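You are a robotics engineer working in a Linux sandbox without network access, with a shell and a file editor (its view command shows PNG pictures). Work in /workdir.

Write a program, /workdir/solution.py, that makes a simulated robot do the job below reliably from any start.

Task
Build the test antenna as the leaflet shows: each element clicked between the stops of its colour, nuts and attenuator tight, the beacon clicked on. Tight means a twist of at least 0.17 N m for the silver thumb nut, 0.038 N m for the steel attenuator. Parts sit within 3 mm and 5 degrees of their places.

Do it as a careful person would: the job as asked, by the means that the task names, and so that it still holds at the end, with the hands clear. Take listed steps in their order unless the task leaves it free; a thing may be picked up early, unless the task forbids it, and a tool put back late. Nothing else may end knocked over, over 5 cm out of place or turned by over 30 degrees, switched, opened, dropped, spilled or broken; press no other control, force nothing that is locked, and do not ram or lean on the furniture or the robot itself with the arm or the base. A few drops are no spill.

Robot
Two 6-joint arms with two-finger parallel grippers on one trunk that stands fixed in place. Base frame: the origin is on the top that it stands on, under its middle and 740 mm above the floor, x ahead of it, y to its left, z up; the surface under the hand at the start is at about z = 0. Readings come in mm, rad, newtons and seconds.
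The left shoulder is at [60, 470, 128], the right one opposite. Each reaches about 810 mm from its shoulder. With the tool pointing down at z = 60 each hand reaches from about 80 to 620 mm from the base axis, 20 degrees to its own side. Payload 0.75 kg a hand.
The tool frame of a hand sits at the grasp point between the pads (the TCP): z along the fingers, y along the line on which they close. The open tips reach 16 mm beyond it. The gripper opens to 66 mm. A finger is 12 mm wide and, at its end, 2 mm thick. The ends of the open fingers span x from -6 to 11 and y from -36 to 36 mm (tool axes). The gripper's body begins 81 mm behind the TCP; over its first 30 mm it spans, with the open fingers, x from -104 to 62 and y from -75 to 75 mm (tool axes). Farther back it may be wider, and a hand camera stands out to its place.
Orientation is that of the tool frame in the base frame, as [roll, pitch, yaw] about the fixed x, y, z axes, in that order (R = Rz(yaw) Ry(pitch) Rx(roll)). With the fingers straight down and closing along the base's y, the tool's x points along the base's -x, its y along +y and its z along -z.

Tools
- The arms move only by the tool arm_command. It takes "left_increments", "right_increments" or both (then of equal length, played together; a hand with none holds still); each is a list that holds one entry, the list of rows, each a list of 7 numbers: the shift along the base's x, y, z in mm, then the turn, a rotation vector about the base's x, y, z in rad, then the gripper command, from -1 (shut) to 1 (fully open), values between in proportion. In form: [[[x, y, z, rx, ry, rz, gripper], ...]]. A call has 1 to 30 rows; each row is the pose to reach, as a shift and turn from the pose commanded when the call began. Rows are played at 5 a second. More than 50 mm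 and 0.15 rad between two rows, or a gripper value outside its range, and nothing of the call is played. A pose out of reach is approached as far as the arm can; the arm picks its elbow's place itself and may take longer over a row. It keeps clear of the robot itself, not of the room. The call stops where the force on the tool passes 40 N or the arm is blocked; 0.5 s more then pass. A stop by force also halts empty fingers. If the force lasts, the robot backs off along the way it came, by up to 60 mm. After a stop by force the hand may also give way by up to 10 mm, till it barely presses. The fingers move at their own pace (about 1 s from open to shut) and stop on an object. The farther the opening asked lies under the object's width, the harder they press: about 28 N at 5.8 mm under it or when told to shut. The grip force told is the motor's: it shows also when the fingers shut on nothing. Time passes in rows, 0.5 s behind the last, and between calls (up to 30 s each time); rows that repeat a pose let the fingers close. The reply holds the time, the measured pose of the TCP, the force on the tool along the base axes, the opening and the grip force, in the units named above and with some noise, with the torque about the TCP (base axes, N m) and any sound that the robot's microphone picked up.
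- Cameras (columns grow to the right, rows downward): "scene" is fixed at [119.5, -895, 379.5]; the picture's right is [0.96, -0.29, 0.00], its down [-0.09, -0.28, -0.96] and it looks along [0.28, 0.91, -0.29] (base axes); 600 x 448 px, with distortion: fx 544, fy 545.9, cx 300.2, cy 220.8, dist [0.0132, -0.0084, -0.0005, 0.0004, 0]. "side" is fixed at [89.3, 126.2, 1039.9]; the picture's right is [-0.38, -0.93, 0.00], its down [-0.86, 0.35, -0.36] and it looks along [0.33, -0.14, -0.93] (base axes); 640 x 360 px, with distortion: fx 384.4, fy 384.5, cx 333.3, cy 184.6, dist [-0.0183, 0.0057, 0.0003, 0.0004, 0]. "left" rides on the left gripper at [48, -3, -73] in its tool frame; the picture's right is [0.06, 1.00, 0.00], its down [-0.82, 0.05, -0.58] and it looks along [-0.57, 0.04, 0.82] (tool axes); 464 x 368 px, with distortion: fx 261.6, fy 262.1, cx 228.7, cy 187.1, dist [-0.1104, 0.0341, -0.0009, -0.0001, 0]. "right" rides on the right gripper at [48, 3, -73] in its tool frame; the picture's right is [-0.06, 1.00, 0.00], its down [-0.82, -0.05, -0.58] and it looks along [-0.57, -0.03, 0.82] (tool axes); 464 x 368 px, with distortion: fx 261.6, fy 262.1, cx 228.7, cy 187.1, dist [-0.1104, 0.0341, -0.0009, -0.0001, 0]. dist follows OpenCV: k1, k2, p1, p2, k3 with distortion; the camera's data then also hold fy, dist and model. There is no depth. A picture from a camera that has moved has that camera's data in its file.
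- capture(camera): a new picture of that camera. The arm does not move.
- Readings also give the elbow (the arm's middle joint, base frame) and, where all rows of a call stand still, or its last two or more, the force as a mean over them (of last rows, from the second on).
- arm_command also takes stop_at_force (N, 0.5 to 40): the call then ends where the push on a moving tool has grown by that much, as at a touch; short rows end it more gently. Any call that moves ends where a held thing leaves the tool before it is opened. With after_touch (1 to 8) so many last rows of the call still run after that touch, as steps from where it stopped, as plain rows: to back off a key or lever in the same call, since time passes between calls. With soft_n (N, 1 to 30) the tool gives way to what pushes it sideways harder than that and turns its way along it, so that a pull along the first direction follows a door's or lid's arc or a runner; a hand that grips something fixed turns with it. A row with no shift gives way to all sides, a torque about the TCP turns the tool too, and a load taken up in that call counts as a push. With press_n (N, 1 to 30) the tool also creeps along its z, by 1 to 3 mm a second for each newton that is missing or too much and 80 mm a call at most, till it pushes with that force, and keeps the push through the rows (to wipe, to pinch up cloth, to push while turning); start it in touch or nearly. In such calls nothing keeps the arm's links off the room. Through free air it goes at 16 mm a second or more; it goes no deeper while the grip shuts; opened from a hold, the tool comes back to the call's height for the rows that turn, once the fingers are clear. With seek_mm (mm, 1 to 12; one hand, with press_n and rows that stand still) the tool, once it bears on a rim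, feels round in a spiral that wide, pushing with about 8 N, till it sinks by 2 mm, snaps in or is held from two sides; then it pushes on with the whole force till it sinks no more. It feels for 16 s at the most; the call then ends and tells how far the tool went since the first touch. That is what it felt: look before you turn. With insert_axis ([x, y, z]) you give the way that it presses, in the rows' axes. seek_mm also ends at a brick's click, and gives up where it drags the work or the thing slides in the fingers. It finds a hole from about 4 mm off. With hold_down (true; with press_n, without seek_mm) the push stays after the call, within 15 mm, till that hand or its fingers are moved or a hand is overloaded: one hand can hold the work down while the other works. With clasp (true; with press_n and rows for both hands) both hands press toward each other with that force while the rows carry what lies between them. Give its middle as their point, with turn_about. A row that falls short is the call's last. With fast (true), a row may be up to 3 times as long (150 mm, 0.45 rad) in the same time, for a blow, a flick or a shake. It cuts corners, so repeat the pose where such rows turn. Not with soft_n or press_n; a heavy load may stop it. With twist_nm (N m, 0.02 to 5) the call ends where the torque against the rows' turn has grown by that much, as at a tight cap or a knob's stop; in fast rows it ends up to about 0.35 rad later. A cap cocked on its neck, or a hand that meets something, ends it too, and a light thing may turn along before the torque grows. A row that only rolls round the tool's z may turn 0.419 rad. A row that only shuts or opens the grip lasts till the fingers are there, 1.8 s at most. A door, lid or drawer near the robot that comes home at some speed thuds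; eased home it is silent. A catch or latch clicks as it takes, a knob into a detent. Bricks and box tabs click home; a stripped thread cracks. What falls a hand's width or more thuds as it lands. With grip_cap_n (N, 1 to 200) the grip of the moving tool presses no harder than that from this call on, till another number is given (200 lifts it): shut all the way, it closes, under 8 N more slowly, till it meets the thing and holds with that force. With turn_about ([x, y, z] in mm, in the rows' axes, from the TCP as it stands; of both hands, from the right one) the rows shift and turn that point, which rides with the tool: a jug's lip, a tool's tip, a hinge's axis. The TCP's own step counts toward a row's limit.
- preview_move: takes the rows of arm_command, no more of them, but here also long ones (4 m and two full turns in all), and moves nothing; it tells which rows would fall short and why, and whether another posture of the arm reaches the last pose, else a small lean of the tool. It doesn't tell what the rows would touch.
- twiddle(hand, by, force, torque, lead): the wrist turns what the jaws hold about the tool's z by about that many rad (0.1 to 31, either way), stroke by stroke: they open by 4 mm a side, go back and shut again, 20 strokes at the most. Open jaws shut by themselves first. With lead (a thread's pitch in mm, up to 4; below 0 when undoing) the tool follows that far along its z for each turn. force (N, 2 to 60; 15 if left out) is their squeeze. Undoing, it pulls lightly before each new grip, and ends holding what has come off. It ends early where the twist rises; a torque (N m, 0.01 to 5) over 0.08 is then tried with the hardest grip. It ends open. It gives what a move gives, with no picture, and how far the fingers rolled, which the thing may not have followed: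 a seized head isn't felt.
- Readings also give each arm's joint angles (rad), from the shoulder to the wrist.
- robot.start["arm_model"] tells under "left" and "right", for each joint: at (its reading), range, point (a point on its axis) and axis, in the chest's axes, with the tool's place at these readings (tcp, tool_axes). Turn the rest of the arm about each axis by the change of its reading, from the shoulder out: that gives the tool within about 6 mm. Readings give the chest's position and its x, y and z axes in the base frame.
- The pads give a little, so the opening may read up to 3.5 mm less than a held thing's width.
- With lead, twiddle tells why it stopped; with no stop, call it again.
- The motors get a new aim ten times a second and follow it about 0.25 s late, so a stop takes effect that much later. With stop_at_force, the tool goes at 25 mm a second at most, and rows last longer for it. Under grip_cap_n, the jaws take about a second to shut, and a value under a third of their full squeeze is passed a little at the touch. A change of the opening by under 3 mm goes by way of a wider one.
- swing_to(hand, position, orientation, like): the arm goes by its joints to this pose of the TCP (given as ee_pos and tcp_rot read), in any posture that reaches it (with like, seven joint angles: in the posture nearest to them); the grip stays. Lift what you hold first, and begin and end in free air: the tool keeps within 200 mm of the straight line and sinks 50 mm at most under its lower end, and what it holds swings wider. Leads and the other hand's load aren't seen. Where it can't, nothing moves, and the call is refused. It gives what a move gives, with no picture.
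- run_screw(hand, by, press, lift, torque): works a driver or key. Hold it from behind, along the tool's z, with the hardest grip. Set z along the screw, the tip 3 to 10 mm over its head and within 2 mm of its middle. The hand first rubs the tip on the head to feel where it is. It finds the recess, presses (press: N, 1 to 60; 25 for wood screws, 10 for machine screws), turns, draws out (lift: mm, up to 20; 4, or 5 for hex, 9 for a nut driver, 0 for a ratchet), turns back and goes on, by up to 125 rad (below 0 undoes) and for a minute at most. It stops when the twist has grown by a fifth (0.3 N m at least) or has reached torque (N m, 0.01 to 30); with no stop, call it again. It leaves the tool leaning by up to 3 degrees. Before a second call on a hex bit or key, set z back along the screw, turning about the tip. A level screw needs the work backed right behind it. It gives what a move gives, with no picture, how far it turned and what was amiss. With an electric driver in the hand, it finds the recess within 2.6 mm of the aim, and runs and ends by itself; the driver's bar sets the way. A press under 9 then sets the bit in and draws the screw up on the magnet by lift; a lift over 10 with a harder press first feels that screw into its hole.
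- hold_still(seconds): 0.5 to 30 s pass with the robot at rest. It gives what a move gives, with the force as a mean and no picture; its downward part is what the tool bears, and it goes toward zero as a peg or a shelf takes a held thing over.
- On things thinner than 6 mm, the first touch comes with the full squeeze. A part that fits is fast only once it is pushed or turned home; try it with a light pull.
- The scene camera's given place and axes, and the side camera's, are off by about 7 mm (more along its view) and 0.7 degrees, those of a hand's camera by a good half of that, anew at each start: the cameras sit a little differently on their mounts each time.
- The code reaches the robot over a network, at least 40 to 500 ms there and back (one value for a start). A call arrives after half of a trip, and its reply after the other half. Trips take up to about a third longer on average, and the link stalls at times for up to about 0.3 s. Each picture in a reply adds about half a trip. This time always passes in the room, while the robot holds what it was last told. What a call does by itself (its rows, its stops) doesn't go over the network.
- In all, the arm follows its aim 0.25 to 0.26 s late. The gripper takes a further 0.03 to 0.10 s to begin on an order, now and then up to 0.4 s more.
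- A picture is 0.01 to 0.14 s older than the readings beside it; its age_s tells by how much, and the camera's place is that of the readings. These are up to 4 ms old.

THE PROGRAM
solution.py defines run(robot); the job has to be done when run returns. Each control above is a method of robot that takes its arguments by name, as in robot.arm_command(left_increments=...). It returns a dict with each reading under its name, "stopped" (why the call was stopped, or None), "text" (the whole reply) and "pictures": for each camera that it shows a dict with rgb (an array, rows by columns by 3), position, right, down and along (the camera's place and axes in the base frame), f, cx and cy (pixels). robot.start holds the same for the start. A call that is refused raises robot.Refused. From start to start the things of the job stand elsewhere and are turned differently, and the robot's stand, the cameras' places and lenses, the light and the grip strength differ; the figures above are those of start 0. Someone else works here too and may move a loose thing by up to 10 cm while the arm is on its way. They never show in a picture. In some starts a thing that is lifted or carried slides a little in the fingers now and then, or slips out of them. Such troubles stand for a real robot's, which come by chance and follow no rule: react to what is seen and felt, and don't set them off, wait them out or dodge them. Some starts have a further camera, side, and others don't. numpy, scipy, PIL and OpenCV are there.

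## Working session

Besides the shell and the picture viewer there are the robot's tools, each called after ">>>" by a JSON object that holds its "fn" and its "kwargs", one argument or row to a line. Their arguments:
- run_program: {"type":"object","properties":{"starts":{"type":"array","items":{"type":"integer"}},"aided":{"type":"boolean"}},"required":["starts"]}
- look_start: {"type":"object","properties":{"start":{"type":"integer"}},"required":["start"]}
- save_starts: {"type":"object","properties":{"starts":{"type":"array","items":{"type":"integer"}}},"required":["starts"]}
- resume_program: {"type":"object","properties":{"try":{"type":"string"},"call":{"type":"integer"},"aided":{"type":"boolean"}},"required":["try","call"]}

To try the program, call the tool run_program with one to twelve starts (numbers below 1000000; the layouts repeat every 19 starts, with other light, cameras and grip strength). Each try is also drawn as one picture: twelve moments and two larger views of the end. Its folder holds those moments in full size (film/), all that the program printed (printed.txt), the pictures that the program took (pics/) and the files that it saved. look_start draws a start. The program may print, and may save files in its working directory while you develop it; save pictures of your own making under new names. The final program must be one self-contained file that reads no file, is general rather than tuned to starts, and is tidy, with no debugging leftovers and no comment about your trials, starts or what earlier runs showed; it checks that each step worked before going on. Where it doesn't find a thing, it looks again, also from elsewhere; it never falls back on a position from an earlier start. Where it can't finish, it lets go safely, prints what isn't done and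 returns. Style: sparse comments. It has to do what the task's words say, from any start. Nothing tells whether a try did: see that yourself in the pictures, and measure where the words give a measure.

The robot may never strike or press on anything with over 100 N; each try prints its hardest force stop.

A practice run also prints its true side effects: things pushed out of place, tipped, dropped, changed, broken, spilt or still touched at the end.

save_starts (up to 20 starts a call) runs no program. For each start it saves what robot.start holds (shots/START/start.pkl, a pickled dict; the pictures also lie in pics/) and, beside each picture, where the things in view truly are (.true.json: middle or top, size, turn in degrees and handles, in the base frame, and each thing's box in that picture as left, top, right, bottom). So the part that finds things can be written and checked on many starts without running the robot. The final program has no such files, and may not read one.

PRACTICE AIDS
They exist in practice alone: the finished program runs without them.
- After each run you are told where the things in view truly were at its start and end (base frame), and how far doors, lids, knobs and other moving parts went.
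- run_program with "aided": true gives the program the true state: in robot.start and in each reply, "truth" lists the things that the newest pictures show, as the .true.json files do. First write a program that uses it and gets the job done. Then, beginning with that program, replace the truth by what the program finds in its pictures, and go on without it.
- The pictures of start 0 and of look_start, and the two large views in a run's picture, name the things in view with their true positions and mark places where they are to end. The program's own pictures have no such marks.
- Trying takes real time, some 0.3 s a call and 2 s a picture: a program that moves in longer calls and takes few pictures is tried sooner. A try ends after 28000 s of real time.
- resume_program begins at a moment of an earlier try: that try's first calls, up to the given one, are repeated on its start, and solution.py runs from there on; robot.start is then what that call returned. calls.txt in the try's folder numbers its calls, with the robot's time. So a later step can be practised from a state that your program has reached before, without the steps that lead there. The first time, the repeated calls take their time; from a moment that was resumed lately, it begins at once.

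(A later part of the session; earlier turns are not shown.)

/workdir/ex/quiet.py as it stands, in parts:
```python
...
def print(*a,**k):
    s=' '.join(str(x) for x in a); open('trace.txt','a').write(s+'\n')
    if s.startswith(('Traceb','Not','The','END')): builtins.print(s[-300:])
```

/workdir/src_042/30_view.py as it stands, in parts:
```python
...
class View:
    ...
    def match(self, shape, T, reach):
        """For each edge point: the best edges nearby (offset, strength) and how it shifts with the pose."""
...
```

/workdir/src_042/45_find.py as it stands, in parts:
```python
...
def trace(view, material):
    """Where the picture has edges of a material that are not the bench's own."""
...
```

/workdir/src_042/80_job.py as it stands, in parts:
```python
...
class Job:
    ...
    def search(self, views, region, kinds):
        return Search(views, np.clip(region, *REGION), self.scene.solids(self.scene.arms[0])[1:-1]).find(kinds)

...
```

View /workdir/v/m284.png

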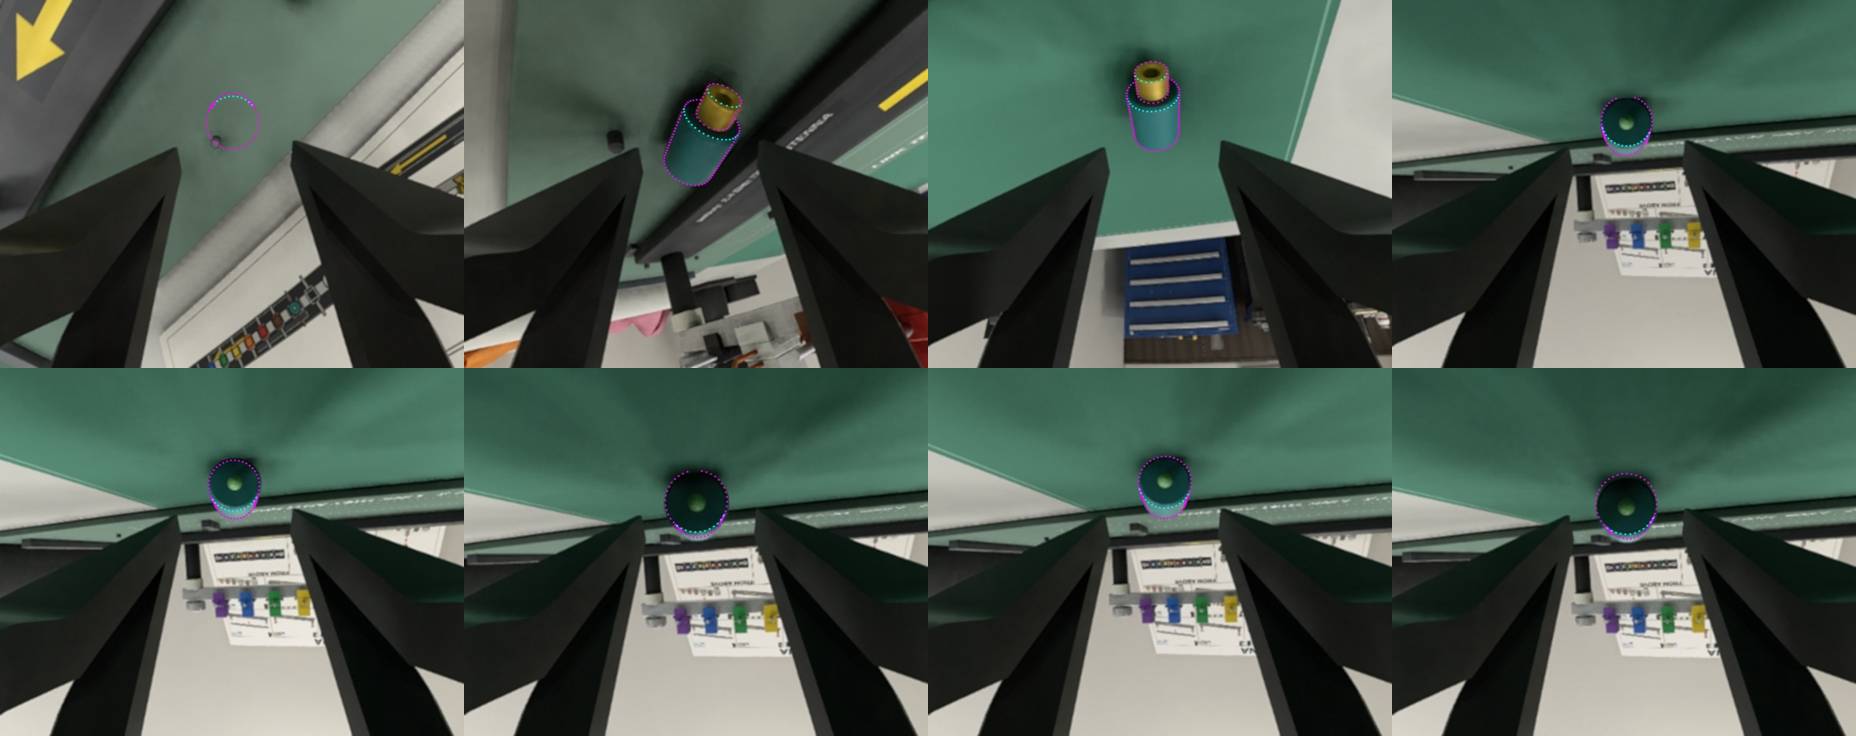

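```bash
cd /workdir && ls runs/046_start284/*.pkl; ls runs/046_start284/pics | tail -12; sed -n 110,245p src/45_find.py; cat dev.py; cat bx3.sh; cat exbase.py; ls ex
```

```text
runs/046_start284/ck102.pkl
runs/046_start284/ck121.pkl
runs/046_start284/ck143.pkl
runs/046_start284/ck174.pkl
runs/046_start284/ck272.pkl
runs/046_start284/ck364.pkl
runs/046_start284/ck385.pkl
runs/046_start284/ck405.pkl
runs/046_start284/ck423.pkl
runs/046_start284/ck440.pkl
runs/046_start284/ck457.pkl
runs/046_start284/ck480.pkl
runs/046_start284/ck497.pkl
runs/046_start284/ck519.pkl
runs/046_start284/ck536.pkl
runs/046_start284/ck54.pkl
runs/046_start284/ck561.pkl
runs/046_start284/ck578.pkl
runs/046_start284/ck598.pkl
runs/046_start284/ck769.pkl
runs/046_start284/ck78.pkl
runs/046_start284/ck785.pkl
runs/046_start284/ck800.pkl
runs/046_start284/ck816.pkl
runs/046_start284/ck832.pkl
runs/046_start284/ck850.pkl
runs/046_start284/ck867.pkl
runs/046_start284/log.pkl
919_right.json
919_right.png
923_left.json
923_left.png
925_left.json
925_left.png
927_left.json
927_left.png
931_right.json
931_right.png
933_right.json
933_right.png
    return [(total[r, best[r]] / len(views), pose(middles[r, best[r]] - R[r] @ shape.middle, attitudes(kind)[r]))
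            for r in [*order[upright][:2], *order[~upright][:count]]]


def complexion(views, shape, T):
    """How well each material shows where it should, but for metal walls, which mirror the bench."""
    like, materials = [], []
    for view in views:
        eye = at(inv(T), view.T[:3, 3])
        ok = ((unit(eye - shape.skin) * shape.skin_normal).sum(1) > 0.35) & view.sees(at(T, shape.skin))
        ok &= (shape.skin_material != MATERIALS.index("metal")) | (shape.skin_normal @ T[2, :3] > 0.5)
        ok[ok] = ~shape.hides(eye, shape.skin[ok])
        materials += shape.skin_material[ok].tolist()
        like += likeness(tones(sample(view.rgb, view.pixel(at(T, shape.skin[ok])))), shape.skin_material[ok]).tolist()
    if not like:
        return 0
    count = np.bincount(materials)
    return np.exp(np.average(np.log((np.bincount(materials, like) + 1) / (count + 2)), weights=count ** 0.5))


def bore_tint(views, shape, T):
    """How yellow a disc's bore is: it tells a cream bush from a silver nut even where their tops are overexposed."""
    tints = [0]
    for view in nearest_views(views, shape, T):
        z = 2 * shape.middle[2] * (at(inv(T), view.T[:3, 3])[2] > 0)
        P = at(T, lathe((1.2, z), (2, z), n=10))
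        tints += list(tones(sample(view.rgb, view.pixel(P[view.sees(P)]))) @ [0, 0.5, -1])
    return np.mean(tints)


def nearest_views(views, shape, T, most=4):
    P = at(T, shape.middle) + box(9, 9, (8,)) if shape.radius < 100 else at(T, shape.skin[::20]) + 10 * EZ
    worth = [view.sees(P).mean() ** 2 / norm(view.T[:3, 3] - P.mean(0)) for view in views]
    return [views[i] for i in np.argsort(worth)[::-1][:most] if worth[i] > max(0.5 * max(worth), 1e-4)]


def refine(views, kind, T):
    """Fits a rough pose, standing upright if that explains the pictures as well. Gives the score and the pose."""
    shape = SHAPES[kind]
    degrees = np.array([5, 3, 2] if kind == "boom" else [10, 10, 0.01 if kind in ROUND else 10])
    reaches = (12, 7, 4, 3) if kind == "boom" else (6, 3, 3)
    T, _, score = fit(views, shape, T, spread(4, degrees, pose(shape.middle)), reaches)
    score -= 0.02 * np.clip(abs((rested(shape, T) - T)[2, 3]) - 2, 0, 6)
    score -= 0.1 * (kind in DISCS and abs(T[2, 2]) < 0.6)
    if angle(T[:3, 2], EZ) < 20 and kind != "boom":
        upright = turned(T, onto(T[:3, 2], EZ), at(T, shape.middle))
        level = min(np.unique(floor(at(upright, shape.probes)).round()), key=lambda z: abs(z - upright[2, 3]))
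        upright[2, 3] = level if abs(level - upright[2, 3]) < 3 else upright[2, 3]
        upright, _, other = fit(views, shape, upright, spread(np.array([2, 2, 0.2]), degrees * [0.02, 0.02, 1]), (3, 3))
        if other + 0.07 > score:
            T, score = upright, other + 0.07
    return score * np.sqrt(complexion(views, shape, T)), T


class Search:
    """Looks for parts in a region, first where all pictures agree on edges of the right colour."""

    def __init__(self, views, region, taken):
        self.views, self.maps, self.taken = views, {}, list(taken)
        self.points = grid(region, 4, 16)
        self.points[..., 2] = cv2.GaussianBlur(self.points[..., 2], (0, 0), 3)
        P = self.points.reshape(-1, 3)
        self.weights = [(view.sees(P) * (300 / norm(view.T[:3, 3] - P, axis=1)) ** 3 * unit(view.T[:3, 3] - P)[:, 2])
                        .reshape(self.points.shape[:2]) for view in views]

    def map(self, material):
        if material not in self.maps:
            total = sum(w * np.sqrt(sample(trace(view, material), view.pixel(self.points) / 2))
                        for view, w in zip(self.views, self.weights))
            self.maps[material] = np.float32(total / (sum(self.weights) + 0.1))
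        return self.maps[material]

    def booms(self):
        found, cells = [], np.stack(np.meshgrid(*map(np.arange, self.points.shape[1::-1])), -1)
        for yaw in range(0, 360, 3):
            votes = sum(np.minimum(sample(self.map(colour), cells + x / 4 * rz(yaw)[:2, 0]), 0.55)
                        for colour, (x, _) in list(ELEMENTS.items())[3:])
            found.append((votes.max(), yaw, *self.points.reshape(-1, 3)[votes.argmax()]))
        _, yaw, *place = max(found)
        for slide, z, slope in itertools.product((-6, 0, 6), (6, 15), (-2, 0, 2)):
            T = pose((*place[:2], z), rz(yaw) @ ry(slope)) @ pose(slide * EX)
            views = nearest_views(self.views, SHAPES["boom"], T, 5)
            if views:
                yield "boom", *refine(views, "boom", T)

    def seeds(self, kind, thorough):
        votes = sum(self.map(material) for material in TELLTALE.get(kind, (kind,)))
        votes = cv2.GaussianBlur(votes, (0, 0), 1.5)
        lines = np.maximum(*[cv2.morphologyEx(votes, cv2.MORPH_OPEN, np.ones(n)) for n in ((1, 25), (25, 1))])
        votes -= (0.2 if thorough else 0.6) * lines
        for shape, T in self.taken:
            votes *= shape.distance(at(inv(T), self.points)) > 5
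        if not thorough:
            votes *= votes >= cv2.dilate(votes, np.ones((7, 7)))
        for _ in range(((3, 14), (20, 260))[thorough][kind in PALE_OR_DARK]):
            if votes.max() > 0.1:
                place = self.points.reshape(-1, 3)[votes.argmax()]
                votes *= abs(self.points - place)[..., :2].max(2) > 13
                yield place

    def candidates(self, kind, places):
        shape, rough = SHAPES[kind], []
        for place in places:
            views = nearest_views(self.views, shape, pose(place - shape.middle))
            if views:
                poses = guesses(views[:3], kind, place, 5)
                rough.append((max(score for score, _ in poses), poses, views))
        for best, poses, views in sorted(rough, key=lambda r: -r[0])[:2 + int(len(rough) ** 0.5)]:
            yield from ((kind, *refine(views, kind, T)) for score, T in poses if score >= 0.6 * best)

    def find(self, kinds):
        """The best reading of the pictures, as a list of (kind, score, pose), with no two things in one place."""
        def sort(kind):
            return DISCS if kind in DISCS else kind

        def choose(options, least):
            for kind, score, T in sorted(options, key=lambda option: -option[1]):
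                if sort(kind) in wanted and score > least and all(apart(SHAPES[kind], T, *s) > -3 for s in self.taken):
                    wanted.remove(sort(kind))
                    found.append((kind, score, T))
                    self.taken.append((SHAPES[kind], T))

        found, wanted = [], [sort(kind) for kind in kinds]
        choose(self.booms() if "boom" in kinds else [], DOUBTFUL)
        for thorough, least in ((False, SURE), (True, DOUBTFUL)):
            choose([option for kind in sorted(set(kinds) - {"boom"}) if sort(kind) in wanted
                    for option in self.candidates(kind, self.seeds(kind, thorough))], least)
        discs = sorted((bore_tint(self.views, SHAPES[kind], T), i) for i, (kind, _, T) in enumerate(found) if kind in DISCS)
        nuts = np.clip(sum(tint < 0.05 for tint, _ in discs), len(discs) - kinds.count("bush"), kinds.count("nut"))
        for rank, (_, i) in enumerate(discs):
            kind, (guess, _, T) = "nut" if rank < nuts else "bush", found[i]
            if kind != guess:
                found[i] = max(self.candidates(kind, [at(T, SHAPES[guess].middle)]), key=lambda option: option[1])
        return found


import os; os.environ['OMP_NUM_THREADS']=os.environ['OPENBLAS_NUM_THREADS']='1'
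import pickle,sys,time,json,glob
for f in sorted(glob.glob('/workdir/src/[1-8]*.py')): exec(compile(open(f).read(),f,'exec'))
from mont import mont
np.set_printoptions(precision=2, suppress=True, linewidth=200)
Y0=[-60,40,-110,-60,-60,-10,-60,-60,40,40,-60,-60,-10,40,40,-60,-110,-110,-110]
U=np.array([1,1,1,DEG,DEG,DEG])
def pics(r): return [dict(l,key=(r,i),y0=Y0[int(r.split('start')[1])%19]) for i,l in enumerate([l for l in pickle.load(open(f'runs/{r}/log.pkl','rb')) if l['kind']=='pic'])]
def draw(v,items,sc=2,mask=False):
    im=v.raw[...,::-1].copy()
    if mask: im[v.free==0]=im[v.free==0]//2+np.array([90,0,0],'u1')
    im=cv2.resize(im,None,fx=sc,fy=sc,interpolation=cv2.INTER_CUBIC)
    for sh,T in items:
        i,rim,uv,n,ln=v.outline(sh,T)
        for u,r in zip(uv,rim): cv2.circle(im,tuple((((u+.5)*sc-.5)*8).round().astype(int)),6,(255,0,255) if r else (255,255,0),-1,cv2.LINE_AA,3)
    return im
class Fake:
    def __init__(s,start): s.start=start
    def capture(s,camera): return {'pictures':{camera:s.pic}}
def load_log(run):
    d=glob.glob(f'/workdir/runs/{run}')[0]; L=pickle.load(open(d+'/log.pkl','rb'))
    fs=sorted(glob.glob(d+'/pics/*.png'),key=lambda f:int(f.split('/')[-1].split('_')[0])); n=sum(l[0]=='capture' for l in L); fs=fs[len(fs)-n:]
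    for l in L:
        if l[0]=='capture': l[2]['pictures'][l[1]['camera']]['file']=fs.pop(0)
    return L
def views_of(run,arms):
    V=[]; F=Fake(None)
    for n,k,r in load_log(run):
        for A in arms:
            if A.name+'_ee_pos' in r: A.read(r)
            if n=='capture' and k['camera']==A.name:
                F.pic=r['pictures'][A.name]; F.pic['rgb']=cv2.imread(F.pic['file'])[...,::-1].copy(); A.robot=F; v=A.look(); v.arm=A; v.truth=r.get('truth'); v.others=[(B.tool(),B.gap) for B in arms if B is not A]; V.append(v)
    return V
def unpack(f):
    arms=[]
    for d in pickle.load(open(f,'rb')):
        A=Arm.__new__(Arm); A.__dict__.update(d); A.adopt(A.cal); arms.append(A)
    return arms
def tri(*obs):
    M=np.zeros((3,3)); b=np.zeros(3)
    for v,uv in obs: d=v.rays([uv])[0]; P=np.eye(3)-np.outer(d,d); M+=P; b+=P@v.T[:3,3]
    return np.linalg.solve(M,b)

KIND={'aluminium boom':'boom','black post':'post','cream bush':'bush','silver thumb nut':'nut','steel attenuator':'attenuator'}
def kind_of(n): return KIND.get(n,'beacon' if 'beacon' in n else n.split()[0])
def mkarms(D):
    arms=[]
    for d in D:
        A=Arm.__new__(Arm); A.__dict__.update(d); A.adopt(A.cal); A.held=None; arms.append(A)
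    return arms
def mkviews(S,D):
    V=[]
    for d in D:
        v=View.__new__(View); v.__dict__.update(d); v.arm=A=[a for a in S.arms if a.name==d['arm']][0]
        v.traces={}; v.free=np.zeros(v.raw.shape[:2],'u1'); v.balance(A.white); A.pose_view(v); v.screens=S.solids(A,*S.parts)[:-1]; V.append(v)
    return V
def survey(n):
    d=pickle.load(open(sorted(glob.glob(f'/workdir/runs/*_start{n}/state_survey.pkl'))[-1],'rb'))
    S=Scene.__new__(Scene); S.arms=mkarms(d['arms']); S.parts=[]; S.rng=np.random.default_rng(0)
    for A in S.arms: A.parked=False
    tr=[]
    for t in d['truth']:
        t['kind']=kind_of(t['name'])
        if t['kind'] in SHAPES and not any(u['kind']==t['kind'] and norm(u['centre']-t['centre'])<8 for u in tr): tr.append(t)
    return S,mkviews(S,d['far']),tr,[(dict(t,kind=kind_of(t['name'])),mkviews(S,v)) for t,v in d['close']]
def crop(v,p,mm=40,out=120,items=()):
    uv=v.pixel(p); r=mm*v.focal[0]/at(inv(v.T),p)[2]; k=out/2/r
    im=cv2.warpAffine(np.clip(v.rgb[...,::-1]*180,0,255).astype('u1'),np.array([[k,0,out/2-k*uv[0]],[0,k,out/2-k*uv[1]]]),(out,out),flags=cv2.INTER_CUBIC)
    for sh,T in items:
        i,rim,u,n,ln=v.outline(sh,T)
        for a in u[rim]: cv2.circle(im,tuple((((a-uv)*k+out/2)*8).round().astype(int)),3,(255,0,255),-1,cv2.LINE_AA,3)
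    return im
def sheet(ims,cols,f='v/a.png'):
    ims=list(ims); ims+=[ims[0]*0]*(-len(ims)%cols); cv2.imwrite(f,np.vstack([np.hstack(ims[i:i+cols]) for i in range(0,len(ims),cols)]))
def label(im,t): cv2.putText(im,t,(2,11),0,.38,(0,255,255),1,cv2.LINE_AA); return im
SURV=[n for n in range(190,209) if n!=207]
#!/bin/bash
cd /workdir; ./bd.sh /workdir/runs/$1; cat ex/$2.py >> solution.py; python3 -c "import solution"
import numpy as np, cv2, pickle, os, time
from scipy.spatial.transform import Rotation as Rot
np.set_printoptions(precision=2, suppress=True, linewidth=200)
DOWN=np.diag([-1.,1.,-1.])
def rz(a): return Rot.from_euler('z',a,degrees=True).as_matrix()
def ry(a): return Rot.from_euler('y',a,degrees=True).as_matrix()
def rx(a): return Rot.from_euler('x',a,degrees=True).as_matrix()
D=np.degrees
def fk(n,q):
    s=-1 if n=='left' else 1
    R=rz(D(s*q[0]))@ry(D(q[1])); p=np.array([60,-470*s,128.])+R@[59.5,0,300]
    R=R@ry(D(q[2])); p=p+R@[0,0,300]
    R=R@rz(D(s*q[3]))@ry(D(q[4]))@rz(D(s*q[5]))
    return p+R@[0,0,199.9],R
def ik(n,p,R):
    s=-1 if n=='left' else 1
    w=np.array(p)-R[:,2]*199.9-[60,-470*s,128.]
    a=np.arctan2(w[1],w[0]); r=np.hypot(w[0],w[1]); d=np.linalg.norm(w); L=np.hypot(59.5,300); o=np.arctan2(59.5,300)
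    c=(d*d-L*L-300**2)/(2*L*300)
    if abs(c)>1: return None
    e=np.arccos(c); q1=np.arctan2(r,w[2])-np.arctan2(300*np.sin(e),L+300*np.cos(e))-o; q2=e+o
    M=(rz(D(a))@ry(D(q1+q2))).T@R
    return np.array([s*a,q1,q2,s*np.arctan2(M[1,2],M[0,2]),np.arccos(M[2,2]),s*np.arctan2(M[2,1],-M[2,0])])
LOG=[]
class Arm:
    def __init__(s,robot,name):
        s.r=robot; s.n=name; s.read(robot.start); s.cp=s.p.copy(); s.cR=s.R.copy(); s.g=1.0
    def read(s,d):
        s.d=d; n=s.n
        s.p=np.array(d[n+'_ee_pos']); s.R=Rot.from_euler('xyz',d[n+'_tcp_rot']).as_matrix()
        s.f=np.array(d[n+'_contact_force']); s.gap=d[n+'_finger_gap']; s.q=np.array(d[n+'_joint angles'])[[0,1,3,4,5,6]]
    def go(s,p=None,R=None,g=None,step=35,hold=0,**kw):
        p=s.cp if p is None else np.array(p,float); R=s.cR if R is None else R
        q=ik(s.n,p,R)
        if q is None or q[1]>1.2 or q[4]>2.18 or abs(q[5])>3.03: print('unreachable',p,q); return None
        if g is not None: s.g=g
        rv=Rot.from_matrix(R@s.cR.T).as_rotvec(); dp=p-s.cp
        n=max(1,int(np.ceil(max(np.linalg.norm(dp)/step,np.linalg.norm(rv)/0.14))))
        while n>0:
            k=min(n,30-hold); 
            rv=Rot.from_matrix(R@s.cR.T).as_rotvec(); dp=p-s.cp
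            rows=[[*(dp*i/n),*(rv*i/n),s.g] for i in list(range(1,k+1))+[k]*hold]
            d=s.r.arm_command(**{s.n+'_increments':[np.array(rows).tolist()]},**kw)
            s.cp=s.cp+dp*k/n; s.cR=Rot.from_rotvec(rv*k/n).as_matrix()@s.cR
            s.read(d); n-=k
            LOG.append(dict(kind='move',hand=s.n,cp=s.cp.copy(),cR=s.cR.copy(),d=d))
            if d['stopped']:
                print('STOP',d['stopped']); s.cp=s.p.copy(); s.cR=s.R.copy(); break
        return d
    def look(s,tag=''):
        d=s.r.capture(camera=s.n)
        LOG.append(dict(kind='pic',hand=s.n,tag=tag,pic=d['pictures'][s.n],truth=d.get('truth'),p=s.p.copy(),R=s.R.copy(),q=s.q.copy(),gap=s.gap,f=s.f,cp=s.cp.copy(),cR=s.cR.copy()))
        return d
def dump(): pickle.dump(LOG,open('log.pkl','wb'))
base.py
common.py
dbg.py
e1.py
e10.py
e2.py
e3.py
e4.py
e5.py
e6.py
e7.py
e8.py
e9.py
prim.py
quiet.py
x1.py
x10.py
x11.py
x12.py
x13.py
x14.py
x15.py
x2.py
x3.py
x4.py
x5.py
x6.py
x7.py
x8.py
x9.py
xb.py
```

```bash
cd /workdir && cat src/40_arm.py
```

```text
# ---------------------------------------------------------------- an arm

UPPER, FORE, HAND = np.array([59.5, 0, 300.0]), 300.0, 199.9
LOWEST = np.array([-2.9, -1.2, 0.42, -1.5, 0.35, -2.98])
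HIGHEST = np.array([2.9, 1.19, 2.7, 1.5, 2.13, 2.98])
JITTER = np.array([0.11, 0.17, 0.24, 0.14, 0.21, 0.24]) * DEG
SHOULDER, ROLL = np.eye(6)[[1, 5]]
EASING = np.repeat([[a, 1, 0, a, b, 0] for a, b in ((0.8, 0.8), (-0.8, 0.8), (-0.8, -0.8), (0.8, -0.8), (0, 0))], 2, 0)
OPEN, GIVE = 66.0, 0.15 * DEG
SLIPPED = "left the tool"


class Trouble(Exception):
    pass


@contextlib.contextmanager
def reporting():
    try:
        yield
    except Trouble as trouble:
        print("Trouble:", trouble)


class Arm:
    """Kinematics, calibrated from the hand's pictures, and moves that allow for the joints' friction.

    cal holds the offsets of the joints, of the camera on its mount, and of the arm's foot on the bench."""

    def __init__(self, robot, name):
        self.robot, self.name = robot, name
        self.side = 1 if name == "left" else -1
        self.shoulder = np.add(robot.start["arm_model"][name]["point"][1], robot.start["chest position"])
        self.heard, self.clicks, self.pops = "", 0, []
        self.read(robot.start)
        picture = robot.start["pictures"][name]
        axes = np.c_[picture["right"], picture["down"], picture["along"]]
        self.given_mount = step(unstep(inv(self.chain(self.q)[2]) @ pose(picture["position"], axes)))
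        self.adopt(np.zeros(18))
        self.info = np.diag(np.r_[np.array([1, 1, 1, 3, 3, 3]) * DEG, [5] * 3, [0.5 * DEG] * 3,
                                  40, 200, 5, [0.5 * DEG] * 2, 3 * DEG] ** -2)
        self.white = np.full(3, 185.0)
        self.trim = np.zeros(12)
        self.doubt = np.diag(np.tile(JITTER, 3) ** 2 / 4)
        self.restart(8.0)
        self.opening = OPEN
        self.held, self.grasp, self.hold, self.parked = None, None, None, False

    def adopt(self, cal):
        self.cal = cal
        self.mount = self.given_mount @ step(cal[6:12])
        self.foot = pose(self.shoulder) @ step(cal[12:]) @ pose(-self.shoulder)
        behind = (SIDE_WALL - 70 - at(self.foot, self.shoulder)[1]) / UPPER[2]
        self.lowest = np.where(SHOULDER, np.clip(-behind, -0.7, -0.18), LOWEST)

    def read(self, reply):
        self.reply = reply
        R = Rotation.from_euler("xyz", reply[self.name + "_tcp_rot"]).as_matrix()
        self.q = self.angles(pose(reply[self.name + "_ee_pos"], R))
        self.gap = reply[self.name + "_finger_gap"]
        self.twist = -R[:, 2] @ reply[self.name + "_moment"]
        self.listen(reply)

    def listen(self, reply):
        sound = str(reply.get("heard") or "")
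        self.heard += sound
        self.clicks += sound.count("snap") - sound.count("pop")
        self.pops += [self.q] * sound.count("pop")
        return reply

    def chain(self, q):
        """Points on the joints' axes, the axes, and the tool's pose, as the robot reckons them."""
        s, q = -self.side, q / DEG
        R1 = rz(s * q[0]) @ ry(q[1])
        R2 = R1 @ ry(q[2])
        R4 = R2 @ rz(s * q[3]) @ ry(q[4])
        elbow = self.shoulder + R1 @ UPPER
        wrist = elbow + FORE * R2[:, 2]
        return (np.array([self.shoulder, self.shoulder, elbow, wrist, wrist, wrist]),
                np.array([s * EZ, R1[:, 1], R1[:, 1], s * R2[:, 2], R4[:, 1], s * R4[:, 2]]),
                pose(wrist + HAND * R4[:, 2], R4 @ rz(s * q[5])))

    def angles(self, T):
        s, upper, bend = -self.side, norm(UPPER), np.arctan2(UPPER[0], UPPER[2])
        w = T[:3, 3] - HAND * T[:3, 2] - self.shoulder
        waist = np.arctan2(w[1], w[0])
        e = np.arccos(np.clip((w @ w - upper ** 2 - FORE ** 2) / (2 * upper * FORE), -1, 1))
        lean = np.arctan2(np.hypot(w[0], w[1]), w[2]) - np.arctan2(FORE * np.sin(e), upper + FORE * np.cos(e))
        M = (rot(waist * EZ) @ rot((lean + e) * EY)).T @ T[:3, :3]
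        return np.array([s * waist, lean - bend, e + bend, s * np.arctan2(M[1, 2], M[0, 2]),
                         np.arccos(np.clip(M[2, 2], -1, 1)), s * np.arctan2(M[2, 1], -M[2, 0])])

    def tool(self, q=None):
        return self.foot @ self.chain((self.q if q is None else q) + self.cal[:6])[2]

    def joints(self, T):
        return self.angles(inv(self.foot) @ T) - self.cal[:6]

    def reaches(self, T):
        q = self.joints(T)
        return bool(np.all((self.lowest < q) & (q < HIGHEST)))

    def nearest(self, T):
        """Joint angles within their limits; the tool leans outward where the pose T is too far off."""
        tip = at(T, TIP)
        axis = unit(np.cross(tip - at(self.foot, self.shoulder), EZ))
        for lean in range(30):
            q = self.joints(turned(T, rot(axis * lean * DEG), tip))
            if q[2] > LOWEST[2]:
                break
        return np.clip(q, self.lowest, HIGHEST)

    def jacobian(self, point, q=None):
        origins, axes, _ = self.chain((self.q if q is None else q) + self.cal[:6])
        axes = axes @ self.foot[:3, :3].T
        return np.r_[np.cross(axes, point - at(self.foot, origins)).T, axes.T]

    # ---- moves

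    def lag(self, q):
        """The middle and half width of the band within which a command leaves each joint at rest."""
        origins, axes, T = self.chain(q)
        load = np.zeros(6)
        for kg, middle, n in ((0.8, 0.3 * origins[1] + 0.7 * origins[2], 2),
                              (0.85, 0.4 * origins[2] + 0.6 * origins[3], 3), (0.9, at(T, [-12, 0, -125]), 5)):
            load[:n] -= 9.81e-3 * kg * np.cross(axes[:n], middle - origins[:n])[:, 2]
        band = DEG * ([0.16, 0.53, 0.03, 0.15, 0.23, 0.25] + abs(load) * [0, 0.08, 0.13, 0.25, 0.4, 0])
        return self.trim[:6] - GIVE * load, np.clip(band + self.trim[6:], 0.5 * band, 2 * band)

    def aim(self, q, push, press=0.0):
        """The command for joint angles q, each pushed toward an edge of its band, and bearing down by press (N)."""
        middle, band = self.lag(q)
        if press:
            middle = middle - GIVE * press * self.jacobian(self.tool(q)[:3, 3], q)[2] / 1000
        return self.chain(q + middle + band * push)[2]

    def restart(self, mm=2.0):
        self.command = shifted(self.aim(self.q, 0), -3 * EZ)
        self.doubt[12:] = self.doubt[:, 12:] = 0
        self.doubt[12:, 12:] = spread(mm, mm / 4)

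    def learn(self, before, push):
        """A Kalman update of the bands and of the commanded pose, from where the joints came to rest."""
        moved = self.q - before
        far = min(abs(moved[:5]).max(), 0.5)
        way = np.sign(push) * (abs(push) > 0.75) * (abs(moved) > 0.1 * DEG)
        middle, band = self.lag(self.q)
        rest = self.q + middle + way * band
        T = self.chain(rest)[2]
        back = np.linalg.pinv(self.jacobian(self.tool(rest)[:3, 3], rest))
        miss = back @ np.r_[self.command[:3, 3] - T[:3, 3], rotvec(self.command @ inv(T))]
        miss -= np.clip(miss, -0.8 * band, 0.8 * band) * (way == 0)
        self.doubt += np.diag(np.r_[(0.01 + 0.5 * far) * JITTER ** 2, 0.05 * far * JITTER ** 2, np.zeros(6)])
        H = np.c_[np.eye(6), np.diag(way), back[:, :3], back[:, 3:] @ T[:3, :3]][miss != 0]
        noise = np.diag((JITTER ** 2 * (1 + 2 * far + (way == 0)))[miss != 0])
        gain = self.doubt @ H.T @ np.linalg.inv(H @ self.doubt @ H.T + noise)
        x = gain @ miss[miss != 0]
        self.doubt -= gain @ H @ self.doubt
        self.trim += x[:12]
        self.command = shifted(self.command @ pose(R=rot(-x[15:])), -x[12:15])

    def row(self, T, before=np.zeros(7)):
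        turn = rotvec(T @ inv(self.command))
        turn = min(turn, turn - 2 * np.pi * unit(turn), key=lambda v: norm(v - before[3:6]))
        return np.r_[T[:3, 3] - self.command[:3, 3], turn, np.clip(2 * self.opening / OPEN - 1, -1, 1)].tolist()

    def send(self, rows, last, **options):
        try:
            self.read(self.robot.arm_command(**{self.name + "_increments": [rows]}, **options))
        except self.robot.Refused as refusal:
            raise Trouble(refusal) from refusal
        self.command = last
        return self.reply["stopped"]

    def play(self, path, opening=None, push=None, touching=False, press=0.0, **options):
        """Plays joint angles row by row, leaving idle joints to their friction. Tells of a stop while touching."""
        self.opening = self.opening if opening is None else opening
        before, q, way, aim, rows = self.q, self.q, np.zeros(6), self.command, []
        stride = 3 if options.get("fast") else 1
        for i, goal in enumerate(path):
            goal = np.clip(goal, self.lowest - 0.08, HIGHEST + 0.04)
            way = np.clip(way + (goal - q) / (0.1 * DEG), -1, 1) if push is None else np.resize(push, (i + 1, 6))[i]
            new = self.aim(goal, way, press)
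            shift, turn = new[:3, 3] - aim[:3, 3], rotvec(new @ inv(aim))
            n = int(max(norm(shift) / 49, norm(turn) / 0.145) / stride) + 1
            rows += [pose(aim[:3, 3] + shift * k / n, rot(turn * k / n) @ aim[:3, :3]) for k in range(1, n + 1)]
            q, aim = goal, new
        while rows:
            steps = []
            while rows and len(steps) < 30 and (not steps or norm(steps[-1][3:6]) < 1.7 + stride):
                T = rows.pop(0)
                steps.append(self.row(T, *steps[-1:]))
            stop = self.send(steps, T, **options)
            if stop:
                self.read(self.robot.hold_still(seconds=0.5))
                self.restart()
                if not touching or self.held and SLIPPED in stop:
                    raise Trouble(stop)
                return stop
            if touching and "pop" in str(self.reply.get("heard")):
                break
        if not touching:
            if norm((self.tool() - self.tool(q))[:3, 3]) > 15:
                self.restart(8.0)
                raise Trouble("the hand fell short of its aim")
            self.learn(before, way)
        return None

    def between(self, a, b, pace=35.0):
        """Joint angles from a to b, at most pace mm apart."""
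        T = [self.tool(a + (b - a) * t) for t in np.linspace(0, 1, 4)]
        n = 3 * max(max(norm(v[:3, 3] - u[:3, 3]) / pace, norm(rotvec(v @ inv(u))) / 0.125) for u, v in zip(T, T[1:]))
        return list(np.linspace(a, b, int(n) + 2)[1:])

    def straight(self, A, B, pace=20.0):
        shift, turn = B[:3, 3] - A[:3, 3], rotvec(B @ inv(A))
        n = int(max(norm(shift) / pace, norm(turn) / 0.125)) + 1
        return [self.joints(pose(A[:3, 3] + shift * k / n, rot(turn * k / n) @ A[:3, :3])) for k in range(1, n + 1)]

    def line(self, T, pace=20.0, **options):
        return self.play(self.straight(self.tool(), T, pace), **options)

    def grip(self, opening, **options):
        """Takes the strain off the joints, then moves the fingers."""
        slack = self.aim(self.q, 0)
        first, self.opening = self.row(slack), opening
        if self.send([first, self.row(slack), self.row(slack)], slack, **options):
            self.restart()

    def roll(self, to, pace=0.41, press=0.0, **options):
        path = np.linspace(self.q, self.q + ROLL * (to - self.q[5]), int(abs(to - self.q[5]) / pace) + 2)
        push = ROLL * np.sign(to - self.q[5]) + SHOULDER * bool(press)
        return self.play([path[0], *path] if press else path[1:], push=push, press=press, fast=pace > 0.14, **options)

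    def bear(self, press, **options):
        """Bears down, easing the joints each way in turn so that a chamfer can guide the hand. Gives how far it sank."""
        top = self.tool()[2, 3]
        self.play([self.q] * len(EASING), push=EASING, press=press, touching=True, **options)
        return top - self.tool()[2, 3]

    def settle(self, T, point=TIP, mm=(0.5, 0.5, 1.2), deg=(1, 1, 1), tries=5, **options):
        """Corrects until a point of the tool is where the pose T has it, with as few joints as will do."""
        tolerance = np.r_[mm, np.array(deg) * DEG]
        for attempt in range(tries + 1):
            now = self.tool()
            error = np.r_[at(T, point) - at(now, point), rotvec(T @ inv(now))] / tolerance
            if abs(error).max() < 1 or attempt == tries:
                return abs(error).max()
            J = self.jacobian(at(now, point)) / tolerance[:, None]
            middle, band = self.lag(self.q)
            was, choices = (self.angles(self.command) - self.q - middle) / band, []
            for free in list(itertools.product((1, 0), repeat=6))[:-1]:
                dq = np.linalg.lstsq(J * free, error, rcond=None)[0] * free
                push = np.where(dq == 0, was, np.sign(dq) * np.clip(np.sign(dq) * was, 0.8, 2))
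                stir = abs(dq + (push - was) * band) @ [500, 500, 400, 215, 215, 60]
                choices.append((stir + 0.1 * sum(free) + 8 * np.sum((J @ dq - error) ** 4), *dq, *push))
            dq, push = np.reshape(min(choices)[1:], (2, 6))
            self.play([self.q + dq], push=push, **options)

    # ---- pictures

    def look(self):
        picture = self.listen(self.robot.capture(camera=self.name))["pictures"][self.name]
        view = View(picture, None, self.white)
        view.q, view.gap = self.q, self.gap
        self.pose_view(view)
        return view

    def pose_view(self, view, margin=3):
        view.tool = self.tool(view.q)
        view.T = view.tool @ self.mount
        view.free[3:-3, 3:-3] = 1
        for s, solid in itertools.product((-1, 1), JAW_SLICES):
            uv = view.pixel(at(view.tool, (solid + [0, view.gap / 2, 0]) * [1, s, 1]))
            outline = cv2.convexHull(uv.round().astype(np.int32))
            cv2.fillConvexPoly(view.free, outline, 0)
            cv2.polylines(view.free, [outline], True, 0, 2 * margin)

    def camera_jacobian(self, view):
        ahead = np.kron(np.eye(2), view.T[:3, :3].T)
        foot = adjoint(inv(view.T) @ self.foot @ pose(self.shoulder))
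        return np.c_[ahead @ self.jacobian(view.T[:3, 3], view.q), np.eye(6), foot]

    def calibrate(self, views, reaches, fingers=False):
        """Refines cal so that the bench, and the fingers if asked, fit the edges in the views."""
        start = self.cal
        for reach in reaches:
            terms = []
            for view in views:
                J = self.camera_jacobian(view)
                terms.append((view.match(BENCH, np.eye(4), reach), -adjoint(view.T), J))
                if fingers:
                    view.free[3:-3, 3:-3] = 1
                    for s, shape in FINGERS.items():
                        T = pose([0, s * view.gap / 2, 0])
                        m = view.match(shape, view.tool @ T, 2 * reach - 3)
                        m["weight"] *= m["rim"] & (shape.points[m["index"], 2] > -28)
                        terms.append((m, -adjoint(inv(T) @ self.mount), np.eye(6, 18, 6)))
            x = np.zeros(18)
            for sigma in np.geomspace(reach / 2, max(0.6, reach / 8), 5):
                info, pull = self.info.copy(), self.info @ (start - self.cal - x)
                for m, A, J in terms:
                    G = m["J"] @ A
                    r, w = assign(m, G @ (J @ x), sigma)
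                    H = G.T * w @ G / sigma ** 2
                    damped = J.T @ np.linalg.inv(np.eye(6) + H @ spread(0.25, 0.06))
                    info += damped @ H @ J
                    pull += damped @ (G.T @ (w * r)) / sigma ** 2
                x += np.linalg.solve(info, pull)
            self.adopt(self.cal + x)
            for view in views:
                self.pose_view(view, max(3, int(reach)))
        self.info = info

    def locate(self, views):
        """Finds the bench with no first guess: lays what is green in the views over its plan, then calibrates."""
        plan = np.zeros((300, 400), "f4")
        for solid, material in zip(BENCH.solids, BENCH.material):
            corners = cv2.convexHull((solid[:, 1::-1] / 4 + [200, 50]).round().astype(np.int32))
            cv2.fillConvexPoly(plan, corners, float(MATERIALS[material] in ("board", "mat")))
        rays, green, raw = [], [], []
        for view in views:
            self.pose_view(view, 25)
            v, u = np.nonzero(view.free[::9, ::9])
            raw.append(cv2.blur(view.raw, (5, 5))[9 * v, 9 * u] + 5.0)
            green.append(np.log(raw[-1]) @ [-1, 2, -1])
            rays.append(view.rays(9 * np.c_[u, v]) @ view.T[:3, :3])
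        raw, green = np.concatenate(raw), np.concatenate(green)
        green = np.clip((green - np.median(green[abs(green - 0.04) < 0.12]) - 0.06) / 0.12, 0, 1)
        scale = np.diag(self.info) ** -0.5

        def floor(z):
            self.adopt(z * scale)
            points = []
            for view, d in zip(views, rays):
                C = self.tool(view.q) @ self.mount
                d = d @ C[:3, :3].T
                points.append(C[:3, 3] + d * ((6 - C[2, 3]) / np.minimum(d[:, 2], -0.05))[:, None])
            return np.concatenate(points)

        def misfit(z, soft):
            return sample(soft, floor(z)[:, 1::-1] / 4 + [200, 50]) - green

        def descend(z, blurs):
            for blur in blurs:
                soft = cv2.GaussianBlur(plan, (0, 0), blur / 4)
                for _ in range(3):
                    J = np.stack([(misfit(z + e, soft) - misfit(z - e, soft)) / (2 * e.max())
                                  for e in np.diag(np.minimum(0.3, 3 / scale))], 1)
                    z = z - np.linalg.solve(J.T @ J + np.eye(18), J.T @ misfit(z, soft) + z)
            return np.sum(misfit(z, soft) ** 2) + z @ z, tuple(z)

        rough = min(descend(np.eye(18)[13] * y / scale, (25,)) for y in (-150, -50, 50, 150))[1]
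        P = floor(np.array(descend(np.array(rough), (14, 7))[1]))
        board = (green > 0.9) & (abs(P[:, 0] - 355) < 115) & (abs(P[:, 1]) < 365)
        if board.sum() < 100:
            raise Trouble("the bench is not in sight")
        raw = raw[board] - 5
        self.white = np.median(raw / raw[:, 1:2], axis=0) * np.median(raw[:, 1]) / [0.545, 0.65, 0.591]
        for view in views:
            view.balance(self.white)
            self.pose_view(view, 20)
        self.calibrate(views, (20, 12, 8, 5, 3), fingers=True)
```

```bash
cd /workdir && cat ex/dbg.py; cat bd.sh bf.sh chk.py; cat ex/x15.py | head -30
```

```text
# ---- development harness
import pickle, time, traceback, os, sys
np.set_printoptions(precision=1, suppress=True, linewidth=200)
T00=time.time(); LIMIT=4500
class Rec:
    def __init__(s, robot): s.robot=robot; s.start=robot.start; s.Refused=robot.Refused; s.n=0; s.t=0; s.log=[]
    def __getstate__(s): return {'n':s.n,'t':s.t}
    def __setstate__(s,d): s.__dict__.update(d)
    def __getattr__(s,name):
        if name.startswith('__') or name=='robot': raise AttributeError(name)
        def call(**kw):
            if time.time()-T00>LIMIT: raise RuntimeError('out of time')
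            r=getattr(s.robot,name)(**kw); s.n+=1; s.t=r.get('time_s',s.t)
            s.log.append((name,kw,{k:v for k,v in r.items() if k!='pictures'}))
            if r.get('heard') and 'snap'!=str(r['heard']): print('   HEARD',s.n,r['heard'])
            if r.get('stopped') and 'torque' not in r['stopped']: print('   STOP',s.n,r['stopped'])
            return r
        return call
def _draw(v,items,sc=1.5):
    im=cv2.resize(v.raw[...,::-1].copy(),None,fx=sc,fy=sc,interpolation=cv2.INTER_CUBIC)
    for sh,T in items:
        i,rim,uv,n,ln=v.outline(sh,T)
        for u,r in zip(uv,rim): cv2.circle(im,tuple((((u+.5)*sc-.5)*8).round().astype(int)),6,(255,0,255) if r else (255,255,0),-1,cv2.LINE_AA,3)
    return im
Arm.force=property(lambda s:np.array(s.reply[s.name+'_contact_force']))
def _f(v): return ','.join('%.1f'%x for x in v)
def checkpoint():
    S=JOB.scene
    if any(A.held for A in S.arms): return
    pickle.dump(dict(n=REC.n,arms=[{k:v for k,v in A.__dict__.items() if k not in ('robot','lens','reply','held','grasp')} for A in S.arms],
        lens=[{k:v for k,v in A.lens.__dict__.items() if k in ('focal','middle','dist','free','gap')} for A in S.arms],parts=[(p.T,p.last_seen,p.mounted) for p in S.parts]),open('ck%d.pkl'%REC.n,'wb'))
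def note(tag,*a):
    if not a: print(REC.n,tag)
    elif isinstance(a[0],View):
        v,sh,T,T0,sc=a; d=at(T,sh.middle)-at(T0,sh.middle); r=rotvec(T@inv(T0))/DEG
        if tag=='hold': d=d@v.tool[:3,:3]; r=r@v.tool[:3,:3]
        print(' ',REC.n,tag,'%.2f'%sc,_f(d),'r',_f(r))
        cv2.imwrite('d%04d_%s.jpg'%(REC.n,tag),_draw(v,[(sh,T)]))
    elif isinstance(a[0],Arm):
        A,T=a; print(' ',REC.n,tag[:28],_f(at(A.tool(),15*EZ)-at(T,15*EZ)),'F',','.join('%.0f'%x for x in A.reply[A.name+'_contact_force']),'M%.2f'%(np.array(A.reply[A.name+'_moment'])@A.tool()[:3,2]),'q%.2f'%A.q[5],'g',A.gap,A.heard)
    elif isinstance(a[0],Route):
        r=a[0]; checkpoint(); print(REC.n,'t%.0f'%REC.t,tag,r.pick.arm.name,'p%d'%r.pick.grasp.pitch,'c%.1f/%.1f'%(r.pick.cost,r.place.cost),'o%.0f'%(r.pick.opening-r.pick.grasp.width),at(r.pick.tool,TIP).round(),at(r.place.tool,TIP).round())
    else: print(' ',REC.n,tag,a[0][:3,3].round(),'T%.0f'%angle(a[0][:3,2],EZ))
    sys.stdout.flush()
def restore(f):
    d=pickle.load(open(f,'rb')); J=Job.__new__(Job); S=J.scene=Scene.__new__(Scene); S.parts=J.parts=leaflet(); S.rng=np.random.default_rng(0); S.arms=[]
    for a,l in zip(d['arms'],d['lens']):
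        A=Arm.__new__(Arm); A.__dict__.update(a); A.robot=REC; A.held=A.grasp=None; A.lens=View.__new__(View); A.lens.__dict__.update(l); A.lens.arm=A; S.arms.append(A)
    for p,s in zip(S.parts,d['parts']): p.T,p.last_seen,p.mounted=s
    for A in S.arms: A.pops=[]; A.clicks=0
    S.arms[0].clicks=sum(p.mounted and p.bearer is not None and p.kind not in SCREWS for p in S.parts); J.suspects=[]
    for p in S.parts: p.was_home=p.mounted
    J.planner,J.worker=Planner(S),Worker(S); REC.n=d['n']; J.begin=lambda:None
    return J
_run,_Job=run,Job
def run(robot):
    global REC,Job
    REC=Rec(robot); t=time.process_time(); t0=time.time()
    def Job(r):
        global JOB,Job
        Job=_Job; JOB=restore(RESUME) if RESUME else Job(r); return JOB
    try: _run(REC)
    except Exception: print(traceback.format_exc())
    pickle.dump(REC.log,open('log.pkl','wb')); print('END real %.0f calls'%(time.time()-t0),REC.n,'t%.0f'%REC.t,'cpu %.0f'%(time.process_time()-t))
#!/bin/bash
cd /workdir; (cat src/*.py; echo "RESUME='$1'"; cat ex/dbg.py; cat ex/quiet.py) > solution.py; python3 -c "import solution"
#!/bin/bash
cd /workdir; cat src/*.py | grep -v '^ *note(' > solution.py; python3 -c "import solution"; python3 -m pyflakes solution.py 2>/dev/null; awk 'length>125{print FILENAME": "FNR": "length}' solution.py; wc -l solution.py
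import sys,glob,re,pickle
for d in sorted(glob.glob(f'runs/{sys.argv[1]}_*')):
    L=open(d+'/trace.txt').read().split('\n')
    out=[];seq=[];kind=None
    for l in L:
        m=re.match(r'\d+ t\d+ carry (\w+)',l)
        if m: kind=m.group(1)
        m=re.match(r'\s+\d+ turn (\S+) \w+ .* M(\S+)',l)
        if m: seq.append((float(m.group(1)),-float(m.group(2))))
        if ' confirm ' in l and seq and prev.split()[1:2]==['turn']:
            out.append('%s[%.1f] %s'%(kind[:3],seq[-1][0],' '.join('%.2f'%s[1] for s in seq[-3:]))); seq=[]
        prev=l
    log=pickle.load(open(d+'/log.pkl','rb'))
    h=' '.join(str(r.get('heard') or '') for n,k,r in log if isinstance(r,dict))
    conf=[float(l.split()[2]) for l in L if ' confirm ' in l]
    print(d[-3:],'snap-pop',h.count('snap')-h.count('pop'),'pops',h.count('pop'),'thud',h.count('thud'),'crack',h.count('crack'),'conf %.2f'%min(conf or [0]),'|',' | '.join(out), '|', [l for l in L if l.startswith(('The ant','Not done'))])
PATIENCE=30; LIMIT=1000
SCRIPT=[1,1,1]+[-1,-1,1,1]*4
TIGHT=[1]*6
_sh=Worker.screw_home
def seek(self,part): raise RuntimeError('lost')
Job.seek=seek
def screw_home(self,place,part):
    arm=place.arm
    while SCRIPT:
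        d=SCRIPT.pop(0)
        self.centre(place, part, d*arm.side * WOUND, 0)
        self.turn(arm, part, d*2*WOUND, .25, 1, opening=13.1, twist_nm=0.11)
        arm.grip(23.6)
    if len(TIGHT)==6: _sh(self,place,part)
    across = arm.joints(pose(part.T[:3, 3], DOWN))[5] % np.pi - np.pi / 2
    while TIGHT:
        TIGHT.pop(); print(self.tighten(place,part,across))
    arm.roll(arm.joints(place.tool)[5], opening=place.opening)
Worker.screw_home=screw_home
```

```bash
cd /workdir && cat > sc.py <<'E'
import glob,re,sys,collections,numpy as np
S=collections.defaultdict(list)
for f in sorted(glob.glob('runs/04[26]_start*/trace.txt'))+[g for r in sys.argv[1:] for g in glob.glob(f'runs/{r}_start*/trace.txt')]:
    kind=None
    for l in open(f):
        m=re.search(r'carry (\w+) (\w+) (\w+) p(\d+)',l)
        if m: kind=m.group(1); p=m.group(4)
        m=re.match(r'\s*(\d+) (sight|hold|aim|confirm) (-?[\d.]+)',l)
        if m: S[m.group(2),kind].append((float(m.group(3)),f.split('/')[1][-3:]+':'+m.group(1)+'p'+p))
for k in sorted(S):
    v=sorted(S[k]); print(k,len(v),'med %.2f'%np.median([a for a,_ in v]),' '.join('%.2f@%s'%a for a in v[:5] if a[0]<0.58))
E
python3 sc.py
```

```text
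('aim', 'attenuator') 24 med 0.90 
('aim', 'beacon') 23 med 0.71 
('aim', 'black') 24 med 0.89 
('aim', 'blue') 24 med 0.83 
('aim', 'boom') 26 med 0.85 
('aim', 'brown') 24 med 0.87 
('aim', 'bush') 48 med 0.76 0.51@234:141p35 0.56@228:161p35 0.57@231:124p24 0.57@262:148p35
('aim', 'green') 24 med 0.84 
('aim', 'nut') 49 med 0.57 0.34@230:288p0 0.35@284:283p0 0.42@249:286p0 0.44@263:289p0 0.45@244:368p0
('aim', 'orange') 24 med 0.87 
('aim', 'post') 48 med 0.56 0.00@239:102p35 0.00@240:77p35 0.44@229:107p0 0.44@249:100p0 0.44@260:79p12
('aim', 'purple') 24 med 0.78 
('aim', 'red') 24 med 0.89 
('aim', 'white') 24 med 0.91 
('aim', 'yellow') 24 med 0.87 
('confirm', 'attenuator') 56 med 0.82 
('confirm', 'beacon') 25 med 0.92 
('confirm', 'black') 24 med 0.79 
('confirm', 'blue') 24 med 0.83 
('confirm', 'boom') 24 med 0.89 
('confirm', 'brown') 24 med 0.83 
('confirm', 'bush') 48 med 0.93 
('confirm', 'green') 24 med 0.86 
('confirm', 'nut') 48 med 0.88 
('confirm', 'orange') 24 med 0.82 
('confirm', 'post') 48 med 0.79 
('confirm', 'purple') 24 med 0.83 
('confirm', 'red') 24 med 0.83 
('confirm', 'white') 24 med 0.88 
('confirm', 'yellow') 25 med 0.85 
('hold', 'attenuator') 36 med 0.85 
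('hold', 'beacon') 29 med 0.92 
('hold', 'black') 39 med 0.81 
('hold', 'blue') 43 med 0.83 
('hold', 'boom') 26 med 0.81 
('hold', 'brown') 28 med 0.82 
('hold', 'bush') 48 med 0.94 
('hold', 'green') 27 med 0.84 
('hold', 'nut') 49 med 0.85 
('hold', 'orange') 29 med 0.83 
('hold', 'post') 50 med 0.91 
('hold', 'purple') 38 med 0.83 
('hold', 'red') 35 med 0.80 
('hold', 'white') 24 med 0.87 
('hold', 'yellow') 38 med 0.86 
('sight', 'attenuator') 153 med 0.65 0.12@230:754p0 0.40@231:647p0 0.48@231:168p0 0.48@231:645p0 0.48@234:179p12
('sight', 'beacon') 75 med 0.71 0.01@284:772p12 0.18@284:837p35 0.18@284:873p35 0.19@284:820p35 0.29@284:854p35
('sight', 'black') 93 med 0.78 
('sight', 'blue') 105 med 0.80 
('sight', 'boom') 48 med 0.80 
('sight', 'brown') 60 med 0.80 
('sight', 'bush') 98 med 0.86 0.01@228:142p12 0.05@252:111p0
('sight', 'green') 57 med 0.81 
('sight', 'nut') 102 med 0.81 0.04@232:198p0 0.05@235:335p0
('sight', 'orange') 65 med 0.80 
('sight', 'post') 102 med 0.88 
('sight', 'purple') 90 med 0.84 
('sight', 'red') 81 med 0.83 
('sight', 'white') 48 med 0.82 
('sight', 'yellow') 91 med 0.83 
```

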